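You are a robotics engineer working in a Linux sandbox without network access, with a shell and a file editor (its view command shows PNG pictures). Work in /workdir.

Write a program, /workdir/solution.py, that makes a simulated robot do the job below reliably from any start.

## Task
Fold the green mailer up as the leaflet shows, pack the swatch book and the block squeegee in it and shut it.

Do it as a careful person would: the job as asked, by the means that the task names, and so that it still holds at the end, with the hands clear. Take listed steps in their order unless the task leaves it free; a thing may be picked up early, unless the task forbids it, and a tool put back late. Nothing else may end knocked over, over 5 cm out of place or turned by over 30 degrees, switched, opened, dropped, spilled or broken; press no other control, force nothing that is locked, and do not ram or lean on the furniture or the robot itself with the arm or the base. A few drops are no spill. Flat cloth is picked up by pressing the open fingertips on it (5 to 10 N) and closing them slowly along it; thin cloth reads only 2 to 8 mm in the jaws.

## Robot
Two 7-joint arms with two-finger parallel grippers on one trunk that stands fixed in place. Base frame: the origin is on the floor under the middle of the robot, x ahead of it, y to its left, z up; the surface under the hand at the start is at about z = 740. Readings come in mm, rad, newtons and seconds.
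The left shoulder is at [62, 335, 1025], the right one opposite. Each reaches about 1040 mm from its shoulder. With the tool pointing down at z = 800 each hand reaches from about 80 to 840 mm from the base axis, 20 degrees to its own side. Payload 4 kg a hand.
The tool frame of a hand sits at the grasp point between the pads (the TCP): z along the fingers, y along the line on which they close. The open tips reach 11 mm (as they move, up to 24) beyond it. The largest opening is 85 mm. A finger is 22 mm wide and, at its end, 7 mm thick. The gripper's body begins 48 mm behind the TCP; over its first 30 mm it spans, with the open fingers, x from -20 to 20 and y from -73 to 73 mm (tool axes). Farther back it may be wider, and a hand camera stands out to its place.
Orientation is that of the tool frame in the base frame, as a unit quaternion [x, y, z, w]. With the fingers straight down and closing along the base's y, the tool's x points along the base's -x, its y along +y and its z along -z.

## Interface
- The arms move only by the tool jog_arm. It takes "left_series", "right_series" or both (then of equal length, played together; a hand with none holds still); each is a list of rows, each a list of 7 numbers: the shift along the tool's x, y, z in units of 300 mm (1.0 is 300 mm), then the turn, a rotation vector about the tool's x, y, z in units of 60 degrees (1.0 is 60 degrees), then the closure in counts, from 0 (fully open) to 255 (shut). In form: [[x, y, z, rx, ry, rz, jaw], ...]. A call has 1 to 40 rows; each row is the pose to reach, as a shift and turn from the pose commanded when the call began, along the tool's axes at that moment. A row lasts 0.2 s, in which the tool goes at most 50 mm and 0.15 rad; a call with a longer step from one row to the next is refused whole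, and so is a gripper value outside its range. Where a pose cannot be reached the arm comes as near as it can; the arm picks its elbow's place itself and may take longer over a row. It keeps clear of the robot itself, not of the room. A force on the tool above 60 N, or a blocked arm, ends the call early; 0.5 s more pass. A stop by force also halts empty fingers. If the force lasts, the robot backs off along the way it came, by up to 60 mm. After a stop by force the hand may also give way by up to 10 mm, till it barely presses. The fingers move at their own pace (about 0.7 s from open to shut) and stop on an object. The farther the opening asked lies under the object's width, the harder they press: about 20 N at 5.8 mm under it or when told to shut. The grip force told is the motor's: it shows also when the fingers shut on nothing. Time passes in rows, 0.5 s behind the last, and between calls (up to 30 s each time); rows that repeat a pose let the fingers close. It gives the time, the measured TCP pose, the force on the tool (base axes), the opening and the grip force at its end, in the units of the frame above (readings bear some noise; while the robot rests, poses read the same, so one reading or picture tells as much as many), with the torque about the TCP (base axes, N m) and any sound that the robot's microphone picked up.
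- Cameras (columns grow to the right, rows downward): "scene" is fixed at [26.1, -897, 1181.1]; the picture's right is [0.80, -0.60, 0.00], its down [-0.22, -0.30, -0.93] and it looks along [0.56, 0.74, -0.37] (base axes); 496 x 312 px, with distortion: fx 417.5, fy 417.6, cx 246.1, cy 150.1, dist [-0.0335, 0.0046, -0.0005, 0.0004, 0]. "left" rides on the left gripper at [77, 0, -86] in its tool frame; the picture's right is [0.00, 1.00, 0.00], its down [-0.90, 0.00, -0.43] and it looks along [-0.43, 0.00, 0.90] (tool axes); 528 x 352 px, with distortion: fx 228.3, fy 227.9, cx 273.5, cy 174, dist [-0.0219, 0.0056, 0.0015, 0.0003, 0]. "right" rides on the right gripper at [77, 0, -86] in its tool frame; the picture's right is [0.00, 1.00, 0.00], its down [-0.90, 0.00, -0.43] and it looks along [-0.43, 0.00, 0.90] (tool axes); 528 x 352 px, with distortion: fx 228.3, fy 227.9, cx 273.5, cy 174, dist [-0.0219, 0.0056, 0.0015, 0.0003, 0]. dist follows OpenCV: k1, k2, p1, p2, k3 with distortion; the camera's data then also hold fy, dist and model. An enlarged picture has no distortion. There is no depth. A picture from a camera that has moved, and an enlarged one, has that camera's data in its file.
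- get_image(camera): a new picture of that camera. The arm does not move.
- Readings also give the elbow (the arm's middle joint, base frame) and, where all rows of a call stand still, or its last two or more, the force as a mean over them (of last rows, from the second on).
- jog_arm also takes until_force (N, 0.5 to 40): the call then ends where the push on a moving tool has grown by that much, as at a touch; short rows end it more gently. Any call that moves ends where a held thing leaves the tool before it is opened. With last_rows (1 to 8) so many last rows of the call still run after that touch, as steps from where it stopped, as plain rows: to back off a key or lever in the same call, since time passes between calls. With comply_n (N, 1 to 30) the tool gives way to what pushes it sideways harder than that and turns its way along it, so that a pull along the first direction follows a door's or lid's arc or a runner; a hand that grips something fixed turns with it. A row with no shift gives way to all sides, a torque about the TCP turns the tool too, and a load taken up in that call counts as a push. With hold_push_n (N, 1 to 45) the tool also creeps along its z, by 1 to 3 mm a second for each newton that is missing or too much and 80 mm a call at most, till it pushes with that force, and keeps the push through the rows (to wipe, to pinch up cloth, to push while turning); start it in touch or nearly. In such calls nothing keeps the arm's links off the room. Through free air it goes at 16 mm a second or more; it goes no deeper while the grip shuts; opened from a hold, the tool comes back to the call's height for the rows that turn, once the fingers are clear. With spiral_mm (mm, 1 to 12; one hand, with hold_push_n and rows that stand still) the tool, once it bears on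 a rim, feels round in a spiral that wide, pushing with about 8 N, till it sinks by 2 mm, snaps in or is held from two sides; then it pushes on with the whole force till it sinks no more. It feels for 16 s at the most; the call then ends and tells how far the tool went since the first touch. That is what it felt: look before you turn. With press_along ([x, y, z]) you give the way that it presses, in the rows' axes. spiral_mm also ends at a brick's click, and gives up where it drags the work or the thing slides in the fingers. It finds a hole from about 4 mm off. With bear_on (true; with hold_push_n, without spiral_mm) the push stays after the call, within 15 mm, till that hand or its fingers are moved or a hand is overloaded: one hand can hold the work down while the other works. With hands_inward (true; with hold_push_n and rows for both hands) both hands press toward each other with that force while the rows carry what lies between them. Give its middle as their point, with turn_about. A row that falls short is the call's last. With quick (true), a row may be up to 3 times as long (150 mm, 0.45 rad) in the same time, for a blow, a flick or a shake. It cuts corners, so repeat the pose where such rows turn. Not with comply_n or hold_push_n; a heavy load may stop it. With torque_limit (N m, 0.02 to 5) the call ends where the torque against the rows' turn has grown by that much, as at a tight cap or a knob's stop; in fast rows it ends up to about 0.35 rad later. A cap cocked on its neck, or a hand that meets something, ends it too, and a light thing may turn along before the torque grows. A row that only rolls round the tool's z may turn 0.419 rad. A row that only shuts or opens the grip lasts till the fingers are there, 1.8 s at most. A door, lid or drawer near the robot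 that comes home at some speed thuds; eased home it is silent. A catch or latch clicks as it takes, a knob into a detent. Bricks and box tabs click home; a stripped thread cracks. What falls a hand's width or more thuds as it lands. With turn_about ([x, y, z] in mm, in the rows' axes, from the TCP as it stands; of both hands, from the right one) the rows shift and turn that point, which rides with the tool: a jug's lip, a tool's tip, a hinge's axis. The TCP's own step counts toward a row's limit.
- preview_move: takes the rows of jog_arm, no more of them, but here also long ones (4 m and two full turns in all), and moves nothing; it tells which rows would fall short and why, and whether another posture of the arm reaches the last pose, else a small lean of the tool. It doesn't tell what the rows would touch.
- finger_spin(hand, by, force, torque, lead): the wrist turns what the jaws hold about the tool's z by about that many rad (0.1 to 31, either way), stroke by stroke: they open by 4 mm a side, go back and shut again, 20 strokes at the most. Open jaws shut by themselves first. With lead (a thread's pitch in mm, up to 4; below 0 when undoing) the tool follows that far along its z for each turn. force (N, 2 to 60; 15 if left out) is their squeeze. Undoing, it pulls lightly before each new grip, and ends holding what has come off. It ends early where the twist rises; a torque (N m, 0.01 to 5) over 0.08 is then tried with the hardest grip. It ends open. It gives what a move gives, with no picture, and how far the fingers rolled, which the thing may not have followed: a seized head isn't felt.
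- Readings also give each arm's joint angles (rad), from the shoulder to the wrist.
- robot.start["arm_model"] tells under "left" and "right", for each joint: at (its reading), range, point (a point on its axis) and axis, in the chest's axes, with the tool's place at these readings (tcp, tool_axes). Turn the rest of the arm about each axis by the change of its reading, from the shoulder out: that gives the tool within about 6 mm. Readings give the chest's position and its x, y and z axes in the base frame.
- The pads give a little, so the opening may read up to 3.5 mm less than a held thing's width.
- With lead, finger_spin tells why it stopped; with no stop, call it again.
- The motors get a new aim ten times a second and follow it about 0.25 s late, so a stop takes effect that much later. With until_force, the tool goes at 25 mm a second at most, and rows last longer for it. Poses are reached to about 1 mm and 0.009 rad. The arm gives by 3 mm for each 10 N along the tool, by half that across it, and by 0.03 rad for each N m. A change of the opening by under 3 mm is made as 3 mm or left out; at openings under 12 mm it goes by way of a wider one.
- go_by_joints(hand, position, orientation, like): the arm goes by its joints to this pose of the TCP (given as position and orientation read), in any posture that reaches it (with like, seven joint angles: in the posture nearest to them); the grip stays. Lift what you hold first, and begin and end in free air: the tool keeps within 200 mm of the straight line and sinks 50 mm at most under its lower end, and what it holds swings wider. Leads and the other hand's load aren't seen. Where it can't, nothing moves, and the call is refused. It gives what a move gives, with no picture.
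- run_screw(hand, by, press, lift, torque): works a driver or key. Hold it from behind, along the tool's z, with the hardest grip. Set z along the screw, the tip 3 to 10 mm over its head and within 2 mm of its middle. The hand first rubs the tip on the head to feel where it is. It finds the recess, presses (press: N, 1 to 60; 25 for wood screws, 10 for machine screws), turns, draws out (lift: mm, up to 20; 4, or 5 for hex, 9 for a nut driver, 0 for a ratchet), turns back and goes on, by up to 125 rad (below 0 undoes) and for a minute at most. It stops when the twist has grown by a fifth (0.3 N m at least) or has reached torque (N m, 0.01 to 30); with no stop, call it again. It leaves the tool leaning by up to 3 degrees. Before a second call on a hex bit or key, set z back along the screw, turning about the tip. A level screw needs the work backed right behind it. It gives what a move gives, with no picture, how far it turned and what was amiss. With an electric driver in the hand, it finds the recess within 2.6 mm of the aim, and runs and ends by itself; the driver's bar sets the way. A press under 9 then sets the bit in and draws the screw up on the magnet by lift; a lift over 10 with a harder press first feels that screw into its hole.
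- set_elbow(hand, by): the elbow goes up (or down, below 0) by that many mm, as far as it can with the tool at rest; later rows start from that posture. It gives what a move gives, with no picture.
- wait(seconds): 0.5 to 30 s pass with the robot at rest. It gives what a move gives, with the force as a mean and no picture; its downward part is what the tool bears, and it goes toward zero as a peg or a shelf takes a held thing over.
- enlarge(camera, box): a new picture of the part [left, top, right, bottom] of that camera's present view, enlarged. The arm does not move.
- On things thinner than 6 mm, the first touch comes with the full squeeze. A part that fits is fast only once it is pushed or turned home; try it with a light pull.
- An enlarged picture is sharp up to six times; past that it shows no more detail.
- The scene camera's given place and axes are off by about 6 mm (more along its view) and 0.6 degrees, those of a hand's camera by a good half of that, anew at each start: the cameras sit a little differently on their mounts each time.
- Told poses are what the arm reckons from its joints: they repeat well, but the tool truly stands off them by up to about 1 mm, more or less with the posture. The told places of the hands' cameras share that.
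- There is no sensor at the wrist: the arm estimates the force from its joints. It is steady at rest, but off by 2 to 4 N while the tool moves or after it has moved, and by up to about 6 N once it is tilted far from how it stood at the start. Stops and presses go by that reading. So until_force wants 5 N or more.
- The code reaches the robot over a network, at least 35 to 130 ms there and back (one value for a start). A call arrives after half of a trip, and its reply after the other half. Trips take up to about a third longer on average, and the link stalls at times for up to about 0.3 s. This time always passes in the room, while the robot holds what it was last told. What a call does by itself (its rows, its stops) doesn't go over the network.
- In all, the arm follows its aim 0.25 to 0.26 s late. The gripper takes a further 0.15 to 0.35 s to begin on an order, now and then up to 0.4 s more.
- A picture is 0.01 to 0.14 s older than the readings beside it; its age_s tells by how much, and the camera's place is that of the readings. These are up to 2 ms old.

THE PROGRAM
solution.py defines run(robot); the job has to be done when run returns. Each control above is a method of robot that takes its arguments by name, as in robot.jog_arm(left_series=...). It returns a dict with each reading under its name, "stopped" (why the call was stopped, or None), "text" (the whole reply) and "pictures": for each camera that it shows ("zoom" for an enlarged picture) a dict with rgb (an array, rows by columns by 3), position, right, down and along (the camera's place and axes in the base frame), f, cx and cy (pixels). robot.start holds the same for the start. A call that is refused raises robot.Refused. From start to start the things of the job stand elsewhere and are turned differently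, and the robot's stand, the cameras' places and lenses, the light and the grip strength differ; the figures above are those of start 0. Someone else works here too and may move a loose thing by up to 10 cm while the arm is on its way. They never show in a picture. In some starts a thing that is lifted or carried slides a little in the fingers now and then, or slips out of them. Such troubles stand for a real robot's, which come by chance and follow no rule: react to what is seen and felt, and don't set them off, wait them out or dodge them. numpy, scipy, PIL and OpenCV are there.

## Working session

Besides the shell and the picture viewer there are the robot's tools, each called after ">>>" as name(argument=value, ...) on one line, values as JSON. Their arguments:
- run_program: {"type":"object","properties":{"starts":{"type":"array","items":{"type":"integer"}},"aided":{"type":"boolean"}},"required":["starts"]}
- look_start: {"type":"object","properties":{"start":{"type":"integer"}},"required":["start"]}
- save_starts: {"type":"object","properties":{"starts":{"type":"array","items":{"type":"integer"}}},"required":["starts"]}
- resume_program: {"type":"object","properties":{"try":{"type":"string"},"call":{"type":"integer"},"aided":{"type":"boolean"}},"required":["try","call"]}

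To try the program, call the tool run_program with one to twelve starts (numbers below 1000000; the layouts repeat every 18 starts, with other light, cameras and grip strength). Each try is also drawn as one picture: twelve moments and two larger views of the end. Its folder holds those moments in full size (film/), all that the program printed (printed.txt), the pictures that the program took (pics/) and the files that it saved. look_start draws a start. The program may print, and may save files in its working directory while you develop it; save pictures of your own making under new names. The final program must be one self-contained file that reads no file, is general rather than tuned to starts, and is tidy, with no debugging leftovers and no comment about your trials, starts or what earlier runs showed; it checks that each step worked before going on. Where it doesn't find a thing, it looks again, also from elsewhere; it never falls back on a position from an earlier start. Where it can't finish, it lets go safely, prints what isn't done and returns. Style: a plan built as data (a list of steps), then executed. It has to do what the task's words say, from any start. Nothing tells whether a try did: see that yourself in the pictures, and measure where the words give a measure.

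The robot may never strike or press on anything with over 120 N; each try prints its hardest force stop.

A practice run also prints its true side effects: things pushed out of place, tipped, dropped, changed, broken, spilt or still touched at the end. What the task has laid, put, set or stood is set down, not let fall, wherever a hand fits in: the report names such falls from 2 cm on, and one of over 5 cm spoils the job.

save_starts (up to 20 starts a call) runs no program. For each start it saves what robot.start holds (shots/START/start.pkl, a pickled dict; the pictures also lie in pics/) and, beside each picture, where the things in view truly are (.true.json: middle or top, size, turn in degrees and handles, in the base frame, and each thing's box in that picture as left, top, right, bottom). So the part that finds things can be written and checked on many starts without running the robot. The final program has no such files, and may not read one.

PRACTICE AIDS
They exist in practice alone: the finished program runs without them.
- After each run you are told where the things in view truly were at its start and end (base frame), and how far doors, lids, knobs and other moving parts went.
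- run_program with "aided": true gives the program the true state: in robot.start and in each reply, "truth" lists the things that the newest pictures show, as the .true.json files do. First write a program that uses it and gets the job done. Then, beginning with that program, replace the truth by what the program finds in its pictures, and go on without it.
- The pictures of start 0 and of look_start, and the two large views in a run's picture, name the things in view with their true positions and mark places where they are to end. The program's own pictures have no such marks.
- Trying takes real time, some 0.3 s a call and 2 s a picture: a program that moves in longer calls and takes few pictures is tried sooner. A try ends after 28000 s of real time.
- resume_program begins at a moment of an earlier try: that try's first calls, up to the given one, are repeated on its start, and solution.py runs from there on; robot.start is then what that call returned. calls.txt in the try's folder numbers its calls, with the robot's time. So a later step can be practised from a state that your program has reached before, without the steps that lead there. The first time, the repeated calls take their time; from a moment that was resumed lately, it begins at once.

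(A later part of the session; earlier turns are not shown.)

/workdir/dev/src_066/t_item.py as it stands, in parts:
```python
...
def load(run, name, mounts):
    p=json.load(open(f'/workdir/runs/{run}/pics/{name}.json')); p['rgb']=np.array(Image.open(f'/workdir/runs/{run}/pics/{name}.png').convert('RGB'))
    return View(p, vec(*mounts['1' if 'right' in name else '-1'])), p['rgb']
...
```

View /workdir/runs/069_start303/film.png

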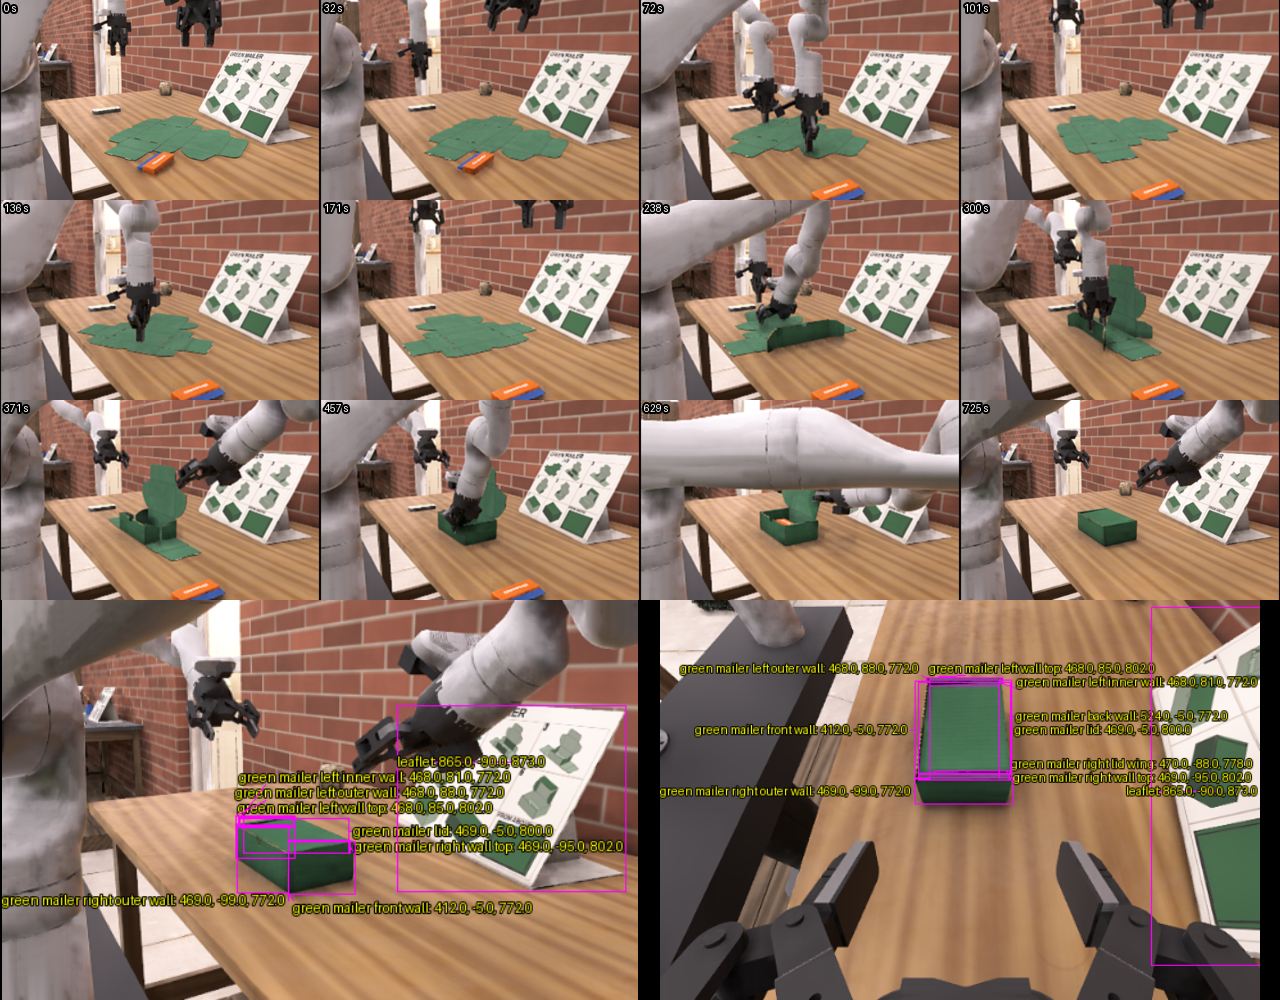

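```bash
cd /workdir/runs; ls 069_start308/pics | tail -40 | tr '\n' ' '; echo; tail -5 069_start308/calls.txt | cut -c1-200; cat 069_start303/printed.txt | cut -c1-300; grep -l -i "fell\|drop" 069_*/printed.txt
```

```text
283_left.json 283_left.png 286_right.json 286_right.png 295_right.json 295_right.png 296_left.json 296_left.png 298_right.json 298_right.png 300_right.json 300_right.png 302_right.json 302_right.png 305_right.json 305_right.png 307_right.json 307_right.png 316_right.json 316_right.png 317_left.json 317_left.png 319_right.json 319_right.png 322_right.json 322_right.png 324_right.json 324_right.png 337_right.json 337_right.png 338_left.json 338_left.png 378_right.json 378_right.png 379_left.json 379_left.png 395_right.json 395_right.png 396_left.json 396_left.png 
346 667.3 s jog_arm
347 668.6 s jog_arm
348 670.8 s jog_arm
349 670.9 s get_image
350 670.9 s get_image
shut the lid: the flap stands at 53 degrees
The mailer is folded, packed and shut.
```

```bash
cd /workdir/runs; python3 - <<'E'
import glob, json, numpy as np, cv2, os
tiles=[]
for d in sorted(glob.glob('069_start3*')):
    js=sorted(glob.glob(d+'/pics/*.json'))
    js=[j for j in js if not j.endswith('.true.json')]
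    inside={'left':[], 'right':[]}
    for j in js:
        c=json.load(open(j)); h='left' if 'left' in j else 'right' if 'right' in j else None
        if not h: continue
        p=np.array(c['position'])
        if abs(p[1])<40 and 960<p[2]<1030 and p[0]<500: inside[h].append(j)
    def crop(j,P,half=120):
        c=json.load(open(j)); im=cv2.imread(j[:-5]+'.png'); dd=np.array(P)-c['position']; z=dd@c['along']
        u=c['cx']+c['f']*(dd@c['right'])/z; v=c['cy']+c['f']*(dd@c['down'])/z; k=half*c['f']/z
        M=np.array([[100/k,0,100-u*100/k],[0,100/k,100-v*100/k]]); return cv2.warpAffine(im,M,(200,200),flags=cv2.INTER_CUBIC)
    t=[crop(inside['left'][-1],(472,-3,760)),crop(inside['right'][-1],(472,-3,770)),crop(js[-1],(472,-3,780))]
    t=np.hstack(t); cv2.putText(t,d[-3:],(3,15),0,0.55,(0,255,255),2); tiles.append(t)
rows=[np.hstack(tiles[i:i+2]) for i in range(0,12,2)]
cv2.imwrite('/workdir/dev/check069.png',np.vstack(rows))
E
```

```text
(no output)
```

View /workdir/dev/check069.png

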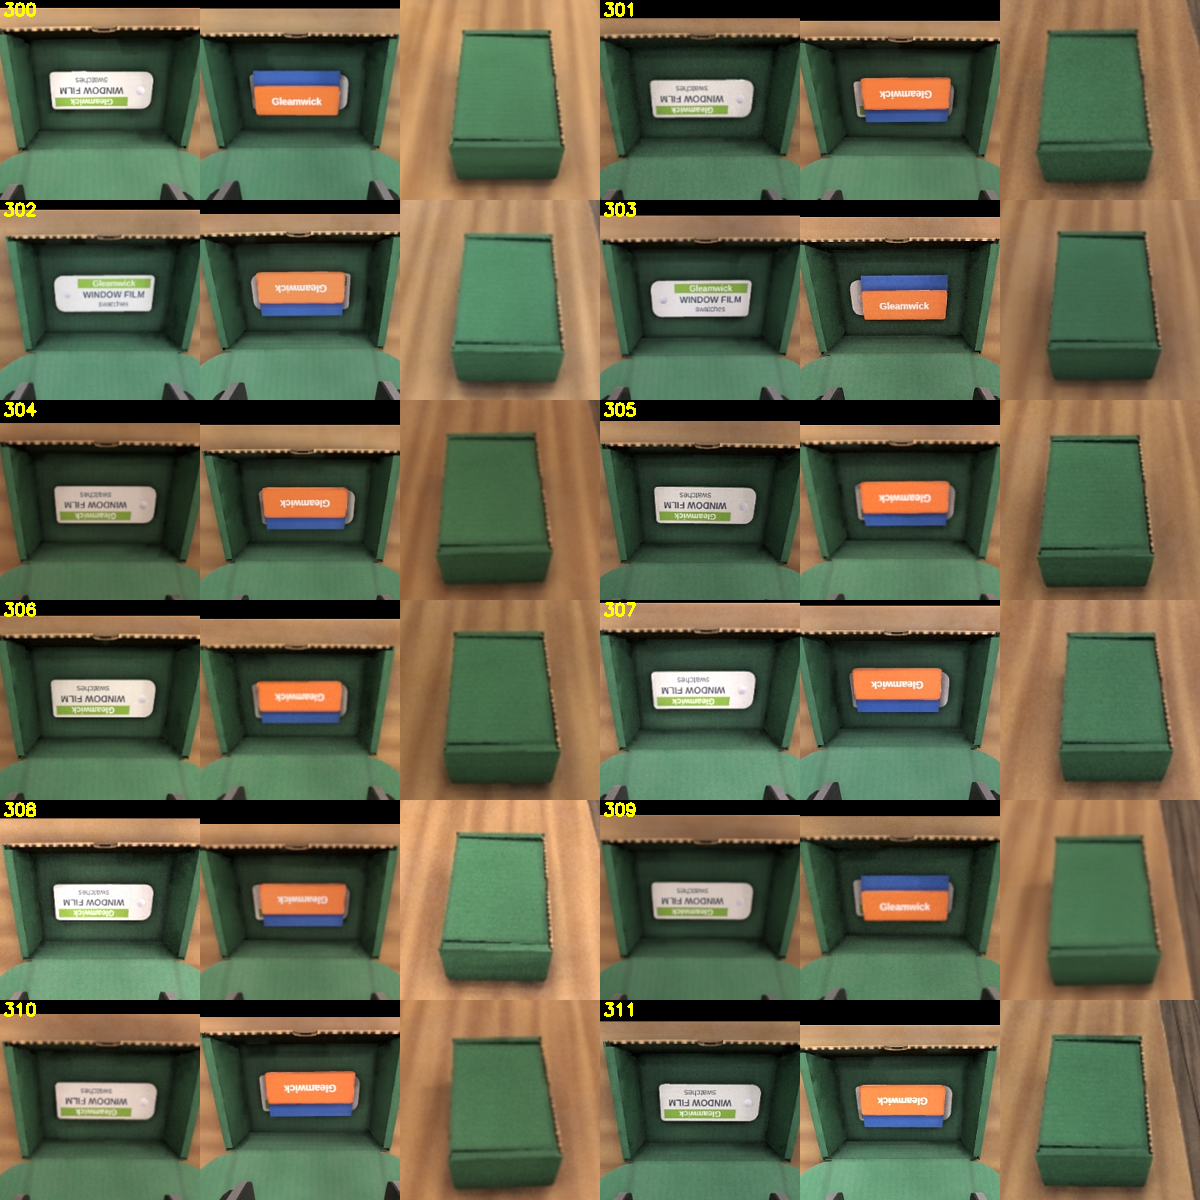

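>>> run_program(starts=[312,313,314,315,316,317])

```text
start 312: the program ran to its end; ended at 588 s after 309 calls; force stops 0; side effects: none; picture: runs/070_start312/film.png
truly, at the start (base frame, mm): green mailer middle [508.0, 48.0, 741.0], turned 42.0 degrees; swatch book middle [628.0, 413.0, 749.0], turned -67.0 degrees; green mailer inside top [505.0, 51.0, 743.0], turned 42.0 degrees; block squeegee middle [657.0, -326.0, 748.0], turned 156.0 degrees; green mailer left front ear middle [480.0, -92.0, 741.0], turned to -0.0 degrees (shut 90.0, open 0.0); green mailer left wall top middle [391.0, -57.0, 741.0], turned to 0.0 degrees (shut 90.0, open 0.0); green mailer left outer wall middle [416.0, -35.0, 741.0], turned to -0.0 degrees (shut 90.0, open 0.0); green mailer left inner wall middle [366.0, -80.0, 741.0], turned to 0.0 degrees (shut 90.0, open 0.0); green mailer right lid wing middle [469.0, 247.0, 741.0], turned to 0.0 degrees (shut 90.0, open 0.0); green mailer right back ear middle [536.0, 189.0, 741.0], turned to 0.0 degrees (shut 90.0, open 0.0); green mailer front wall middle [566.0, -16.0, 741.0], turned to 0.0 degrees (shut 90.0, open 0.0); green mailer lid middle [392.0, 176.0, 741.0], turned to -0.0 degrees (shut 90.0, open 0.0); green mailer left back ear middle [365.0, 35.0, 741.0], turned to 0.0 degrees (shut 90.0, open 0.0); green mailer back wall middle [450.0, 113.0, 741.0], turned to -0.0 degrees (shut 90.0, open 0.0); green mailer tuck flap middle [337.0, 237.0, 741.0], turned to -0.0 degrees (shut 90.0, open 0.0); green mailer right outer wall middle [600.0, 132.0, 741.0], turned to -0.0 degrees (shut 90.0, open 0.0)
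truly, at the end (base frame, mm): green mailer right wall top middle [471.0, -98.0, 802.0], turned to 93.2 degrees (shut 90.0, open 0.0); green mailer left wall top middle [479.0, 83.0, 802.0], turned to 91.0 degrees (shut 90.0, open 0.0); green mailer right outer wall middle [471.0, -101.0, 772.0], turned to 89.6 degrees (shut 90.0, open 0.0); green mailer left outer wall middle [479.0, 86.0, 772.0], turned to 89.5 degrees (shut 90.0, open 0.0); green mailer right lid wing middle [472.0, -90.0, 778.0], turned to 89.0 degrees (shut 90.0, open 0.0); green mailer right inner wall middle [472.0, -94.0, 772.0], turned to 86.1 degrees (shut 90.0, open 0.0); green mailer left inner wall middle [479.0, 79.0, 772.0], turned to 88.3 degrees (shut 90.0, open 0.0); green mailer left lid wing middle [479.0, 73.0, 778.0], turned to 93.0 degrees (shut 90.0, open 0.0); green mailer lid middle [476.0, -8.0, 800.0], turned to 91.3 degrees (shut 90.0, open 0.0); green mailer back wall middle [531.0, -10.0, 772.0], turned to 91.1 degrees (shut 90.0, open 0.0); green mailer front wall middle [418.0, -5.0, 772.0], turned to 89.3 degrees (shut 90.0, open 0.0)
truly, parts that move: green mailer left front ear turns from 90 (shut) to 0 (open) degrees: -0 at the start, -72.4 to 172 on the way, 89.5 at the end; green mailer left wall top turns from 90 (shut) to 0 (open) degrees: 0 at the start, -0.4 to 99 on the way, 91 at the end; green mailer left outer wall turns from 90 (shut) to 0 (open) degrees: -0 at the start, -1.3 to 90.4 on the way, 89.5 at the end; green mailer left inner wall turns from 90 (shut) to 0 (open) degrees: 0 at the start, 0 to 108.7 on the way, 88.3 at the end; green mailer right lid wing turns from 90 (shut) to 0 (open) degrees: 0 at the start, -0.1 to 172 on the way,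 89 at the end; green mailer right back ear turns from 90 (shut) to 0 (open) degrees: 0 at the start, -73.5 to 172 on the way, 89.5 at the end; green mailer front wall turns from 90 (shut) to 0 (open) degrees: 0 at the start, 0 to 159.4 on the way, 89.3 at the end; green mailer lid turns from 90 (shut) to 0 (open) degrees: -0 at the start, -71.4 to 91.3 on the way, 91.3 at the end
The mailer is folded, packed and shut.

start 313: the program ran to its end; ended at 698 s after 360 calls; force stops 0; side effects: none; picture: runs/070_start313/film.png
truly, at the start (base frame, mm): green mailer middle [500.0, 96.0, 741.0], turned -171.0 degrees; swatch book middle [436.0, 377.0, 749.0], turned 168.0 degrees; green mailer inside top [500.0, 92.0, 743.0], turned -171.0 degrees; block squeegee middle [565.0, -274.0, 748.0], turned -142.0 degrees; green mailer tuck flap middle [539.0, -156.0, 741.0], turned to -0.0 degrees (shut 90.0, open 0.0); green mailer lid middle [526.0, -75.0, 741.0], turned to -0.0 degrees (shut 90.0, open 0.0); green mailer right lid wing middle [423.0, -91.0, 741.0], turned to 0.0 degrees (shut 90.0, open 0.0); green mailer front wall middle [487.0, 181.0, 741.0], turned to 0.0 degrees (shut 90.0, open 0.0); green mailer left lid wing middle [630.0, -59.0, 741.0], turned to 0.0 degrees (shut 90.0, open 0.0); green mailer back wall middle [513.0, 10.0, 741.0], turned to -0.0 degrees (shut 90.0, open 0.0); green mailer left front ear middle [600.0, 198.0, 741.0], turned to -0.0 degrees (shut 90.0, open 0.0); green mailer right front ear middle [373.0, 163.0, 741.0], turned to -0.0 degrees (shut 90.0, open 0.0); green mailer right back ear middle [399.0, -7.0, 741.0], turned to 0.0 degrees (shut 90.0, open 0.0); green mailer left back ear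 middle [627.0, 29.0, 741.0], turned to 0.0 degrees (shut 90.0, open 0.0); leaflet middle [812.0, -131.0, 873.0], turned -75.0 degrees; green mailer left outer wall middle [622.0, 115.0, 741.0], turned to -0.0 degrees (shut 90.0, open 0.0)
truly, at the end (base frame, mm): green mailer left wall top middle [424.0, 94.0, 802.0], turned to 91.8 degrees (shut 90.0, open 0.0); green mailer right wall top middle [430.0, -86.0, 802.0], turned to 92.7 degrees (shut 90.0, open 0.0); green mailer left outer wall middle [424.0, 98.0, 772.0], turned to 89.6 degrees (shut 90.0, open 0.0); green mailer left lid wing middle [425.0, 86.0, 778.0], turned to 91.1 degrees (shut 90.0, open 0.0); green mailer left inner wall middle [424.0, 90.0, 772.0], turned to 87.5 degrees (shut 90.0, open 0.0); green mailer right outer wall middle [430.0, -89.0, 772.0], turned to 89.6 degrees (shut 90.0, open 0.0); green mailer right lid wing middle [431.0, -78.0, 778.0], turned to 89.1 degrees (shut 90.0, open 0.0); green mailer right inner wall middle [430.0, -82.0, 772.0], turned to 86.7 degrees (shut 90.0, open 0.0); green mailer lid middle [428.0, 4.0, 800.0], turned to 91.3 degrees (shut 90.0, open 0.0); green mailer back wall middle [483.0, 6.0, 772.0], turned to 91.1 degrees (shut 90.0, open 0.0); green mailer front wall middle [370.0, 2.0, 772.0], turned to 89.3 degrees (shut 90.0, open 0.0); leaflet middle [812.0, -131.0, 873.0], turned -75.0 degrees
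truly, parts that move: green mailer tuck flap turns from 90 (shut) to 0 (open) degrees: -0 at the start, -21.8 to 124.2 on the way, 88.2 at the end; green mailer lid turns from 90 (shut) to 0 (open) degrees: -0 at the start, -71.7 to 91.4 on the way, 91.3 at the end; green mailer right lid wing turns from 90 (shut) to 0 (open) degrees: 0 at the start, -0.2 to 172 on the way, 89.1 at the end; green mailer front wall turns from 90 (shut) to 0 (open) degrees: 0 at the start, 0 to 158 on the way, 89.3 at the end; green mailer left lid wing turns from 90 (shut) to 0 (open) degrees: 0 at the start, -1.3 to 172 on the way, 91.1 at the end; green mailer back wall turns from 90 (shut) to 0 (open) degrees: -0 at the start, -0.1 to 162 on the way, 91.1 at the end; green mailer left front ear turns from 90 (shut) to 0 (open) degrees: -0 at the start, -68.1 to 172 on the way, 89.5 at the end; green mailer right front ear turns from 90 (shut) to 0 (open) degrees: -0 at the start, -68.1 to 172 on the way, 89.5 at the end
The mailer is folded, packed and shut.

start 314: the program ran to its end; ended at 661 s after 329 calls; force stops 0; side effects: none; picture: runs/070_start314/film.png
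truly, at the start (base frame, mm): green mailer middle [342.0, -21.0, 741.0], turned -90.0 degrees; swatch book middle [384.0, 346.0, 749.0], turned 43.0 degrees; green mailer inside top [346.0, -21.0, 743.0], turned -90.0 degrees; block squeegee middle [552.0, -261.0, 748.0], turned 166.0 degrees; green mailer left lid wing middle [515.0, 83.0, 741.0], turned to 0.0 degrees (shut 90.0, open 0.0); green mailer right lid wing middle [515.0, -125.0, 741.0], turned to 0.0 degrees (shut 90.0, open 0.0); green mailer right back ear middle [427.0, -136.0, 741.0], turned to 0.0 degrees (shut 90.0, open 0.0); green mailer left back ear middle [427.0, 94.0, 741.0], turned to 0.0 degrees (shut 90.0, open 0.0); green mailer right inner wall middle [342.0, -212.0, 741.0], turned to 0.0 degrees (shut 90.0, open 0.0); green mailer left inner wall middle [341.0, 170.0, 741.0], turned to 0.0 degrees (shut 90.0, open 0.0); green mailer right wall top middle [342.0, -179.0, 741.0], turned to 0.0 degrees (shut 90.0, open 0.0); green mailer left wall top middle [341.0, 137.0, 741.0], turned to 0.0 degrees (shut 90.0, open 0.0); green mailer right outer wall middle [342.0, -145.0, 741.0], turned to -0.0 degrees (shut 90.0, open 0.0); green mailer left outer wall middle [341.0, 103.0, 741.0], turned to -0.0 degrees (shut 90.0, open 0.0); green mailer lid middle [514.0, -21.0, 741.0], turned to -0.0 degrees (shut 90.0, open 0.0); green mailer back wall middle [429.0, -21.0, 741.0], turned to -0.0 degrees (shut 90.0, open 0.0)
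truly, at the end (base frame, mm): green mailer right wall top middle [488.0, -93.0, 802.0], turned to 92.6 degrees (shut 90.0, open 0.0); green mailer left wall top middle [480.0, 87.0, 802.0], turned to 92.0 degrees (shut 90.0, open 0.0); green mailer right outer wall middle [489.0, -97.0, 772.0], turned to 89.6 degrees (shut 90.0, open 0.0); green mailer right lid wing middle [489.0, -85.0, 778.0], turned to 89.1 degrees (shut 90.0, open 0.0); green mailer left outer wall middle [480.0, 90.0, 772.0], turned to 89.6 degrees (shut 90.0, open 0.0); green mailer right inner wall middle [488.0, -89.0, 772.0], turned to 86.7 degrees (shut 90.0, open 0.0); green mailer left lid wing middle [481.0, 78.0, 778.0], turned to 91.8 degrees (shut 90.0, open 0.0); green mailer left inner wall middle [480.0, 83.0, 772.0], turned to 87.3 degrees (shut 90.0, open 0.0); green mailer lid middle [485.0, -3.0, 800.0], turned to 91.5 degrees (shut 90.0, open 0.0); green mailer front wall middle [428.0, -6.0, 772.0], turned to 89.5 degrees (shut 90.0, open 0.0); green mailer back wall middle [540.0, 0.0, 772.0], turned to 90.9 degrees (shut 90.0, open 0.0); leaflet middle [823.0, 108.0, 873.0], turned -91.0 degrees
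truly, parts that move: green mailer left lid wing turns from 90 (shut) to 0 (open) degrees: 0 at the start, -1 to 172 on the way, 91.8 at the end; green mailer right lid wing turns from 90 (shut) to 0 (open) degrees: 0 at the start, -0.4 to 172 on the way, 89.1 at the end; green mailer right back ear turns from 90 (shut) to 0 (open) degrees: 0 at the start, -76.6 to 172 on the way, 89.5 at the end; green mailer left back ear turns from 90 (shut) to 0 (open) degrees: 0 at the start, -76.6 to 172 on the way, 89.5 at the end; green mailer right inner wall turns from 90 (shut) to 0 (open) degrees: 0 at the start, 0 to 109.1 on the way, 86.7 at the end; green mailer left inner wall turns from 90 (shut) to 0 (open) degrees: 0 at the start, 0 to 109 on the way, 87.3 at the end; green mailer right wall top turns from 90 (shut) to 0 (open) degrees: 0 at the start, -0.3 to 99 on the way, 92.6 at the end; green mailer left wall top turns from 90 (shut) to 0 (open) degrees: 0 at the start, -0.5 to 98.9 on the way, 92 at the end
The mailer is folded, packed and shut.

start 315: the program ran to its end; ended at 684 s after 352 calls; force stops 0; side effects: none; picture: runs/070_start315/film.png
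truly, at the start (base frame, mm): green mailer middle [527.0, -115.0, 741.0], turned -109.0 degrees; swatch book middle [651.0, 229.0, 749.0], turned -71.0 degrees; green mailer inside top [531.0, -116.0, 743.0], turned -109.0 degrees; block squeegee middle [637.0, -317.0, 748.0], turned -63.0 degrees; green mailer left inner wall middle [589.0, 66.0, 741.0], turned to 0.0 degrees (shut 90.0, open 0.0); green mailer left wall top middle [578.0, 35.0, 741.0], turned to 0.0 degrees (shut 90.0, open 0.0); green mailer left front ear middle [483.0, 22.0, 741.0], turned to -0.0 degrees (shut 90.0, open 0.0); green mailer left outer wall middle [567.0, 3.0, 741.0], turned to -0.0 degrees (shut 90.0, open 0.0); green mailer right inner wall middle [466.0, -296.0, 741.0], turned to 0.0 degrees (shut 90.0, open 0.0); green mailer left back ear middle [646.0, -34.0, 741.0], turned to 0.0 degrees (shut 90.0, open 0.0); green mailer right wall top middle [477.0, -264.0, 741.0], turned to 0.0 degrees (shut 90.0, open 0.0); green mailer right outer wall middle [487.0, -232.0, 741.0], turned to -0.0 degrees (shut 90.0, open 0.0); green mailer right front ear middle [409.0, -196.0, 741.0], turned to -0.0 degrees (shut 90.0, open 0.0); green mailer front wall middle [445.0, -87.0, 741.0], turned to 0.0 degrees (shut 90.0, open 0.0); green mailer right back ear middle [572.0, -251.0, 741.0], turned to 0.0 degrees (shut 90.0, open 0.0); green mailer back wall middle [610.0, -143.0, 741.0], turned to -0.0 degrees (shut 90.0, open 0.0)
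truly, at the end (base frame, mm): green mailer right wall top middle [481.0, -92.0, 802.0], turned to 92.7 degrees (shut 90.0, open 0.0); green mailer left wall top middle [479.0, 89.0, 802.0], turned to 92.5 degrees (shut 90.0, open 0.0); green mailer right outer wall middle [481.0, -95.0, 772.0], turned to 89.6 degrees (shut 90.0, open 0.0); green mailer left outer wall middle [478.0, 92.0, 772.0], turned to 89.6 degrees (shut 90.0, open 0.0); green mailer right lid wing middle [482.0, -83.0, 778.0], turned to 89.9 degrees (shut 90.0, open 0.0); green mailer right inner wall middle [481.0, -88.0, 772.0], turned to 86.7 degrees (shut 90.0, open 0.0); green mailer left inner wall middle [479.0, 85.0, 772.0], turned to 86.8 degrees (shut 90.0, open 0.0); green mailer left lid wing middle [479.0, 79.0, 778.0], turned to 94.0 degrees (shut 90.0, open 0.0); green mailer lid middle [480.0, -1.0, 800.0], turned to 91.4 degrees (shut 90.0, open 0.0); green mailer front wall middle [423.0, -2.0, 772.0], turned to 89.4 degrees (shut 90.0, open 0.0); green mailer back wall middle [536.0, 0.0, 772.0], turned to 91.0 degrees (shut 90.0, open 0.0)
truly, parts that move: green mailer left inner wall turns from 90 (shut) to 0 (open) degrees: 0 at the start, 0 to 108.9 on the way, 86.8 at the end; green mailer left wall top turns from 90 (shut) to 0 (open) degrees: 0 at the start, -0.4 to 99 on the way, 92.5 at the end; green mailer left front ear turns from 90 (shut) to 0 (open) degrees: -0 at the start, -69.9 to 172 on the way, 89.5 at the end; green mailer left outer wall turns from 90 (shut) to 0 (open) degrees: -0 at the start, -2.2 to 90.4 on the way, 89.6 at the end; green mailer right inner wall turns from 90 (shut) to 0 (open) degrees: 0 at the start, 0 to 109.6 on the way,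 86.7 at the end; green mailer left back ear turns from 90 (shut) to 0 (open) degrees: 0 at the start, -74.9 to 172 on the way, 89.5 at the end; green mailer right wall top turns from 90 (shut) to 0 (open) degrees: 0 at the start, -0.4 to 98.8 on the way, 92.7 at the end; green mailer right outer wall turns from 90 (shut) to 0 (open) degrees: -0 at the start, -0 to 90.4 on the way, 89.6 at the end
The mailer is folded, packed and shut.

start 316: the program ran to its end; ended at 637 s after 330 calls; force stops 0; side effects: none; picture: runs/070_start316/film.png
truly, at the start (base frame, mm): green mailer middle [399.0, 21.0, 741.0], turned -124.0 degrees; swatch book middle [410.0, 265.0, 749.0], turned -144.0 degrees; green mailer inside top [402.0, 19.0, 743.0], turned -124.0 degrees; block squeegee middle [482.0, -297.0, 748.0], turned 146.0 degrees; green mailer right lid wing middle [484.0, -162.0, 741.0], turned to 0.0 degrees (shut 90.0, open 0.0); green mailer lid middle [542.0, -75.0, 741.0], turned to -0.0 degrees (shut 90.0, open 0.0); green mailer tuck flap middle [610.0, -121.0, 741.0], turned to -0.0 degrees (shut 90.0, open 0.0); green mailer right back ear middle [406.0, -122.0, 741.0], turned to 0.0 degrees (shut 90.0, open 0.0); green mailer back wall middle [471.0, -28.0, 741.0], turned to -0.0 degrees (shut 90.0, open 0.0); green mailer left inner wall middle [505.0, 180.0, 741.0], turned to 0.0 degrees (shut 90.0, open 0.0); green mailer left wall top middle [487.0, 152.0, 741.0], turned to 0.0 degrees (shut 90.0, open 0.0); green mailer left outer wall middle [468.0, 124.0, 741.0], turned to -0.0 degrees (shut 90.0, open 0.0); green mailer left front ear middle [391.0, 164.0, 741.0], turned to -0.0 degrees (shut 90.0, open 0.0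); green mailer left lid wing middle [601.0, 11.0, 741.0], turned to 0.0 degrees (shut 90.0, open 0.0); green mailer right outer wall middle [330.0, -82.0, 741.0], turned to -0.0 degrees (shut 90.0, open 0.0); green mailer right wall top middle [311.0, -110.0, 741.0], turned to 0.0 degrees (shut 90.0, open 0.0)
truly, at the end (base frame, mm): green mailer right wall top middle [476.0, -94.0, 802.0], turned to 92.8 degrees (shut 90.0, open 0.0); green mailer left wall top middle [477.0, 86.0, 802.0], turned to 92.2 degrees (shut 90.0, open 0.0); green mailer right outer wall middle [476.0, -98.0, 772.0], turned to 89.6 degrees (shut 90.0, open 0.0); green mailer right lid wing middle [477.0, -86.0, 778.0], turned to 89.1 degrees (shut 90.0, open 0.0); green mailer right inner wall middle [476.0, -90.0, 772.0], turned to 86.5 degrees (shut 90.0, open 0.0); green mailer left outer wall middle [477.0, 90.0, 772.0], turned to 89.6 degrees (shut 90.0, open 0.0); green mailer left lid wing middle [478.0, 78.0, 778.0], turned to 91.1 degrees (shut 90.0, open 0.0); green mailer left inner wall middle [477.0, 82.0, 772.0], turned to 87.1 degrees (shut 90.0, open 0.0); green mailer lid middle [477.0, -4.0, 800.0], turned to 91.4 degrees (shut 90.0, open 0.0); green mailer back wall middle [533.0, -4.0, 772.0], turned to 91.0 degrees (shut 90.0, open 0.0); green mailer front wall middle [420.0, -4.0, 772.0], turned to 89.4 degrees (shut 90.0, open 0.0); leaflet middle [834.0, -49.0, 873.0], turned -81.0 degrees; ball of twine middle [845.0, 420.0, 775.0], turned -90.0 degrees
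truly, parts that move: green mailer right lid wing turns from 90 (shut) to 0 (open) degrees: 0 at the start, -0.5 to 172 on the way, 89.1 at the end; green mailer lid turns from 90 (shut) to 0 (open) degrees: -0 at the start, -72.6 to 91.4 on the way, 91.4 at the end; green mailer tuck flap turns from 90 (shut) to 0 (open) degrees: -0 at the start, -21.8 to 124.4 on the way, 88.2 at the end; green mailer right back ear turns from 90 (shut) to 0 (open) degrees: 0 at the start, -76.4 to 172 on the way, 89.5 at the end; green mailer back wall turns from 90 (shut) to 0 (open) degrees: -0 at the start, -0 to 162.1 on the way, 91 at the end; green mailer left inner wall turns from 90 (shut) to 0 (open) degrees: 0 at the start, 0 to 109.7 on the way, 87.1 at the end; green mailer left wall top turns from 90 (shut) to 0 (open) degrees: 0 at the start, -0.3 to 98.2 on the way, 92.2 at the end; green mailer left outer wall turns from 90 (shut) to 0 (open) degrees: -0 at the start, -4.7 to 90.4 on the way, 89.6 at the end
The mailer is folded, packed and shut.

start 317: the program ran to its end; ended at 639 s after 320 calls; force stops 0; side effects: none; picture: runs/070_start317/film.png
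truly, at the start (base frame, mm): green mailer middle [447.0, 11.0, 741.0], turned -95.0 degrees; swatch book middle [493.0, 353.0, 749.0], turned 81.0 degrees; green mailer inside top [451.0, 10.0, 743.0], turned -95.0 degrees; block squeegee middle [668.0, -388.0, 748.0], turned 161.0 degrees; green mailer left inner wall middle [465.0, 201.0, 741.0], turned to 0.0 degrees (shut 90.0, open 0.0); green mailer left wall top middle [462.0, 168.0, 741.0], turned to 0.0 degrees (shut 90.0, open 0.0); green mailer left outer wall middle [458.0, 134.0, 741.0], turned to -0.0 degrees (shut 90.0, open 0.0); green mailer left back ear middle [543.0, 117.0, 741.0], turned to 0.0 degrees (shut 90.0, open 0.0); green mailer left lid wing middle [629.0, 98.0, 741.0], turned to 0.0 degrees (shut 90.0, open 0.0); green mailer left front ear middle [372.0, 133.0, 741.0], turned to -0.0 degrees (shut 90.0, open 0.0); green mailer back wall middle [533.0, 2.0, 741.0], turned to -0.0 degrees (shut 90.0, open 0.0); green mailer right inner wall middle [428.0, -180.0, 741.0], turned to 0.0 degrees (shut 90.0, open 0.0); green mailer right wall top middle [432.0, -146.0, 741.0], turned to 0.0 degrees (shut 90.0, open 0.0); green mailer right outer wall middle [435.0, -113.0, 741.0], turned to -0.0 degrees (shut 90.0, open 0.0); green mailer right front ear middle [350.0, -95.0, 741.0], turned to -0.0 degrees (shut 90.0, open 0.0); green mailer right back ear middle [521.0, -112.0, 741.0], turned to 0.0 degrees (shut 90.0, open 0.0)
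truly, at the end (base frame, mm): green mailer right wall top middle [479.0, -93.0, 802.0], turned to 92.5 degrees (shut 90.0, open 0.0); green mailer left wall top middle [480.0, 88.0, 802.0], turned to 90.6 degrees (shut 90.0, open 0.0); green mailer right outer wall middle [479.0, -96.0, 772.0], turned to 89.6 degrees (shut 90.0, open 0.0); green mailer left outer wall middle [480.0, 91.0, 772.0], turned to 89.5 degrees (shut 90.0, open 0.0); green mailer right lid wing middle [480.0, -85.0, 778.0], turned to 89.1 degrees (shut 90.0, open 0.0); green mailer right inner wall middle [479.0, -89.0, 772.0], turned to 86.8 degrees (shut 90.0, open 0.0); green mailer left lid wing middle [481.0, 79.0, 778.0], turned to 92.3 degrees (shut 90.0, open 0.0); green mailer left inner wall middle [480.0, 84.0, 772.0], turned to 88.8 degrees (shut 90.0, open 0.0); green mailer lid middle [480.0, -2.0, 800.0], turned to 91.4 degrees (shut 90.0, open 0.0); green mailer front wall middle [423.0, -2.0, 772.0], turned to 89.4 degrees (shut 90.0, open 0.0); green mailer back wall middle [536.0, -3.0, 772.0], turned to 91.0 degrees (shut 90.0, open 0.0); leaflet middle [824.0, -47.0, 873.0], turned -95.0 degrees
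truly, parts that move: green mailer left inner wall turns from 90 (shut) to 0 (open) degrees: 0 at the start, 0 to 108.5 on the way, 88.8 at the end; green mailer left wall top turns from 90 (shut) to 0 (open) degrees: 0 at the start, -0.3 to 98.1 on the way, 90.6 at the end; green mailer left outer wall turns from 90 (shut) to 0 (open) degrees: -0 at the start, -3.6 to 90.4 on the way, 89.5 at the end; green mailer left back ear turns from 90 (shut) to 0 (open) degrees: 0 at the start, -76.4 to 172 on the way, 89.5 at the end; green mailer left lid wing turns from 90 (shut) to 0 (open) degrees: 0 at the start, -1.6 to 172 on the way, 92.3 at the end; green mailer left front ear turns from 90 (shut) to 0 (open) degrees: -0 at the start, -72.1 to 172 on the way, 89.5 at the end; green mailer back wall turns from 90 (shut) to 0 (open) degrees: -0 at the start, -0.1 to 162.1 on the way, 91 at the end; green mailer right inner wall turns from 90 (shut) to 0 (open) degrees: 0 at the start, 0 to 109 on the way, 86.8 at the end
The mailer is folded, packed and shut.
```

```bash
cd /workdir/runs; cp ../solution.py ../dev/solution_069.py; python3 - <<'E'
import glob, json, numpy as np, cv2
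js=sorted(j for j in glob.glob('069_start303/pics/*.json') if 'true' not in j)
print([j.split('/')[-1] for j in js[-10:]])
def crop(j,P,half=130):
    c=json.load(open(j)); im=cv2.imread(j[:-5]+'.png'); dd=np.array(P)-c['position']; z=dd@c['along']
    u=c['cx']+c['f']*(dd@c['right'])/z; v=c['cy']+c['f']*(dd@c['down'])/z; k=half*c['f']/z
    M=np.array([[150/k,0,150-u*150/k],[0,150/k,150-v*150/k]]); t=cv2.warpAffine(im,M,(300,300),flags=cv2.INTER_CUBIC)
    cv2.putText(t,j.split('/')[-1][:-5],(3,15),0,0.55,(0,255,255),2); return t
cv2.imwrite('/workdir/dev/check303.png',np.hstack([crop(j,(470,-5,790)) for j in js[-4:]]))
E
```

```text
['326_right.json', '328_right.json', '341_right.json', '342_left.json', '383_right.json', '384_left.json', '400_right.json', '401_left.json', '410_right.json', '411_left.json']
```

View /workdir/dev/check303.png

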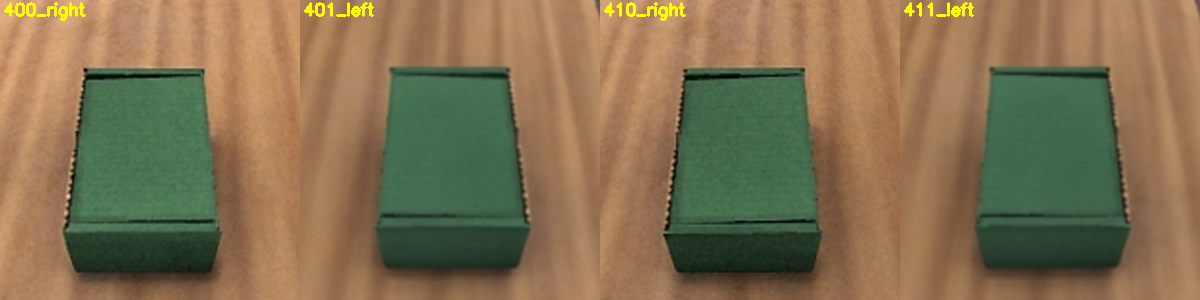

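```bash
cd /workdir/runs; python3 - <<'E'
import glob, json, numpy as np, cv2
def crop(j,P,half=120):
    c=json.load(open(j)); im=cv2.imread(j[:-5]+'.png'); dd=np.array(P)-c['position']; z=dd@c['along']
    u=c['cx']+c['f']*(dd@c['right'])/z; v=c['cy']+c['f']*(dd@c['down'])/z; k=half*c['f']/z
    M=np.array([[100/k,0,100-u*100/k],[0,100/k,100-v*100/k]]); return cv2.warpAffine(im,M,(200,200),flags=cv2.INTER_CUBIC)
tiles=[]
for d in sorted(glob.glob('070_start3*')):
    js=sorted(j for j in glob.glob(d+'/pics/*.json') if 'true' not in j)
    inside={'left':[], 'right':[]}
    for j in js:
        c=json.load(open(j)); h='left' if 'left' in j else 'right' if 'right' in j else None
        p=np.array(c['position'])
        if h and abs(p[1])<40 and 960<p[2]<1030 and p[0]<500: inside[h].append(j)
    x=428 if d.endswith('313') else 478
    t=np.hstack([crop(inside['left'][-1],(x,-3,760)),crop(inside['right'][-1],(x,-3,770)),crop(js[-1],(x,-3,780))])
    cv2.putText(t,d[-3:],(3,15),0,0.55,(0,255,255),2); tiles.append(t)
cv2.imwrite('/workdir/dev/check070.png',np.vstack([np.hstack(tiles[i:i+2]) for i in range(0,6,2)]))
E
for s in 307 308 309; do echo $s; grep -n -i "left the tool\|thud\|slip" 069_start$s/calls.txt 069_start$s/printed.txt | cut -c1-220 | head; done
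cd /workdir; cmp solution.py runs/070_start317/solution.py && cmp solution.py runs/069_start300/solution.py && echo same file as tried
grep -n -i -E "open\(|truth|pickle|json|import |STATE|STOP =|trial|start [0-9]" solution.py; python3 -m pyflakes solution.py 2>&1 | head -3; awk 'length>120' solution.py | wc -l; grep -n "print(" solution.py
```

```text
307
069_start307/printed.txt:1:pack the swatch book: the load slipped out of the fingers
308
069_start308/printed.txt:1:pack the block squeegee: the load slipped out of the fingers
309
069_start309/printed.txt:1:lay the blank out: the load slipped out of the fingers
same file as tried
7:import re
8:from collections import namedtuple
10:import cv2
11:import numpy as np
12:from scipy.spatial.transform import Rotation
383:        trials = [box.bent({name: angle}) for angle in expected.angle(name) + np.arange(-132, 100, 6)
385:        box = max(trials, key=lambda t: coverage(views, t) - 1.5 * abs(t.angle(name) - expected.angle(name)))
529:            stop = self.reply["stopped"]
python3.13: No module named pyflakes
0
651:                print(f"the {HAND[side]} hand was held up while letting go: {fault}")
1350:        print(f"{step.name}: {amiss}")
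1361:            print(f"Gave up: {fault}. Not done:", "; ".join(rest.name for rest in PLAN[number:]))
1363:    print("The mailer is folded, packed and shut.")
```

View /workdir/dev/check070.png

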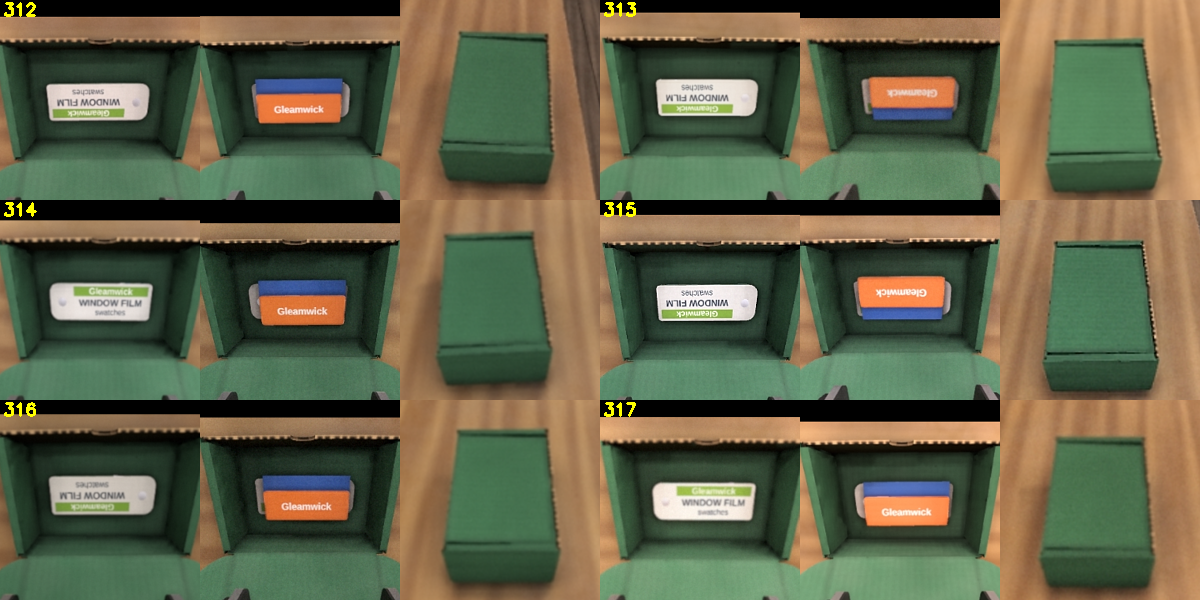

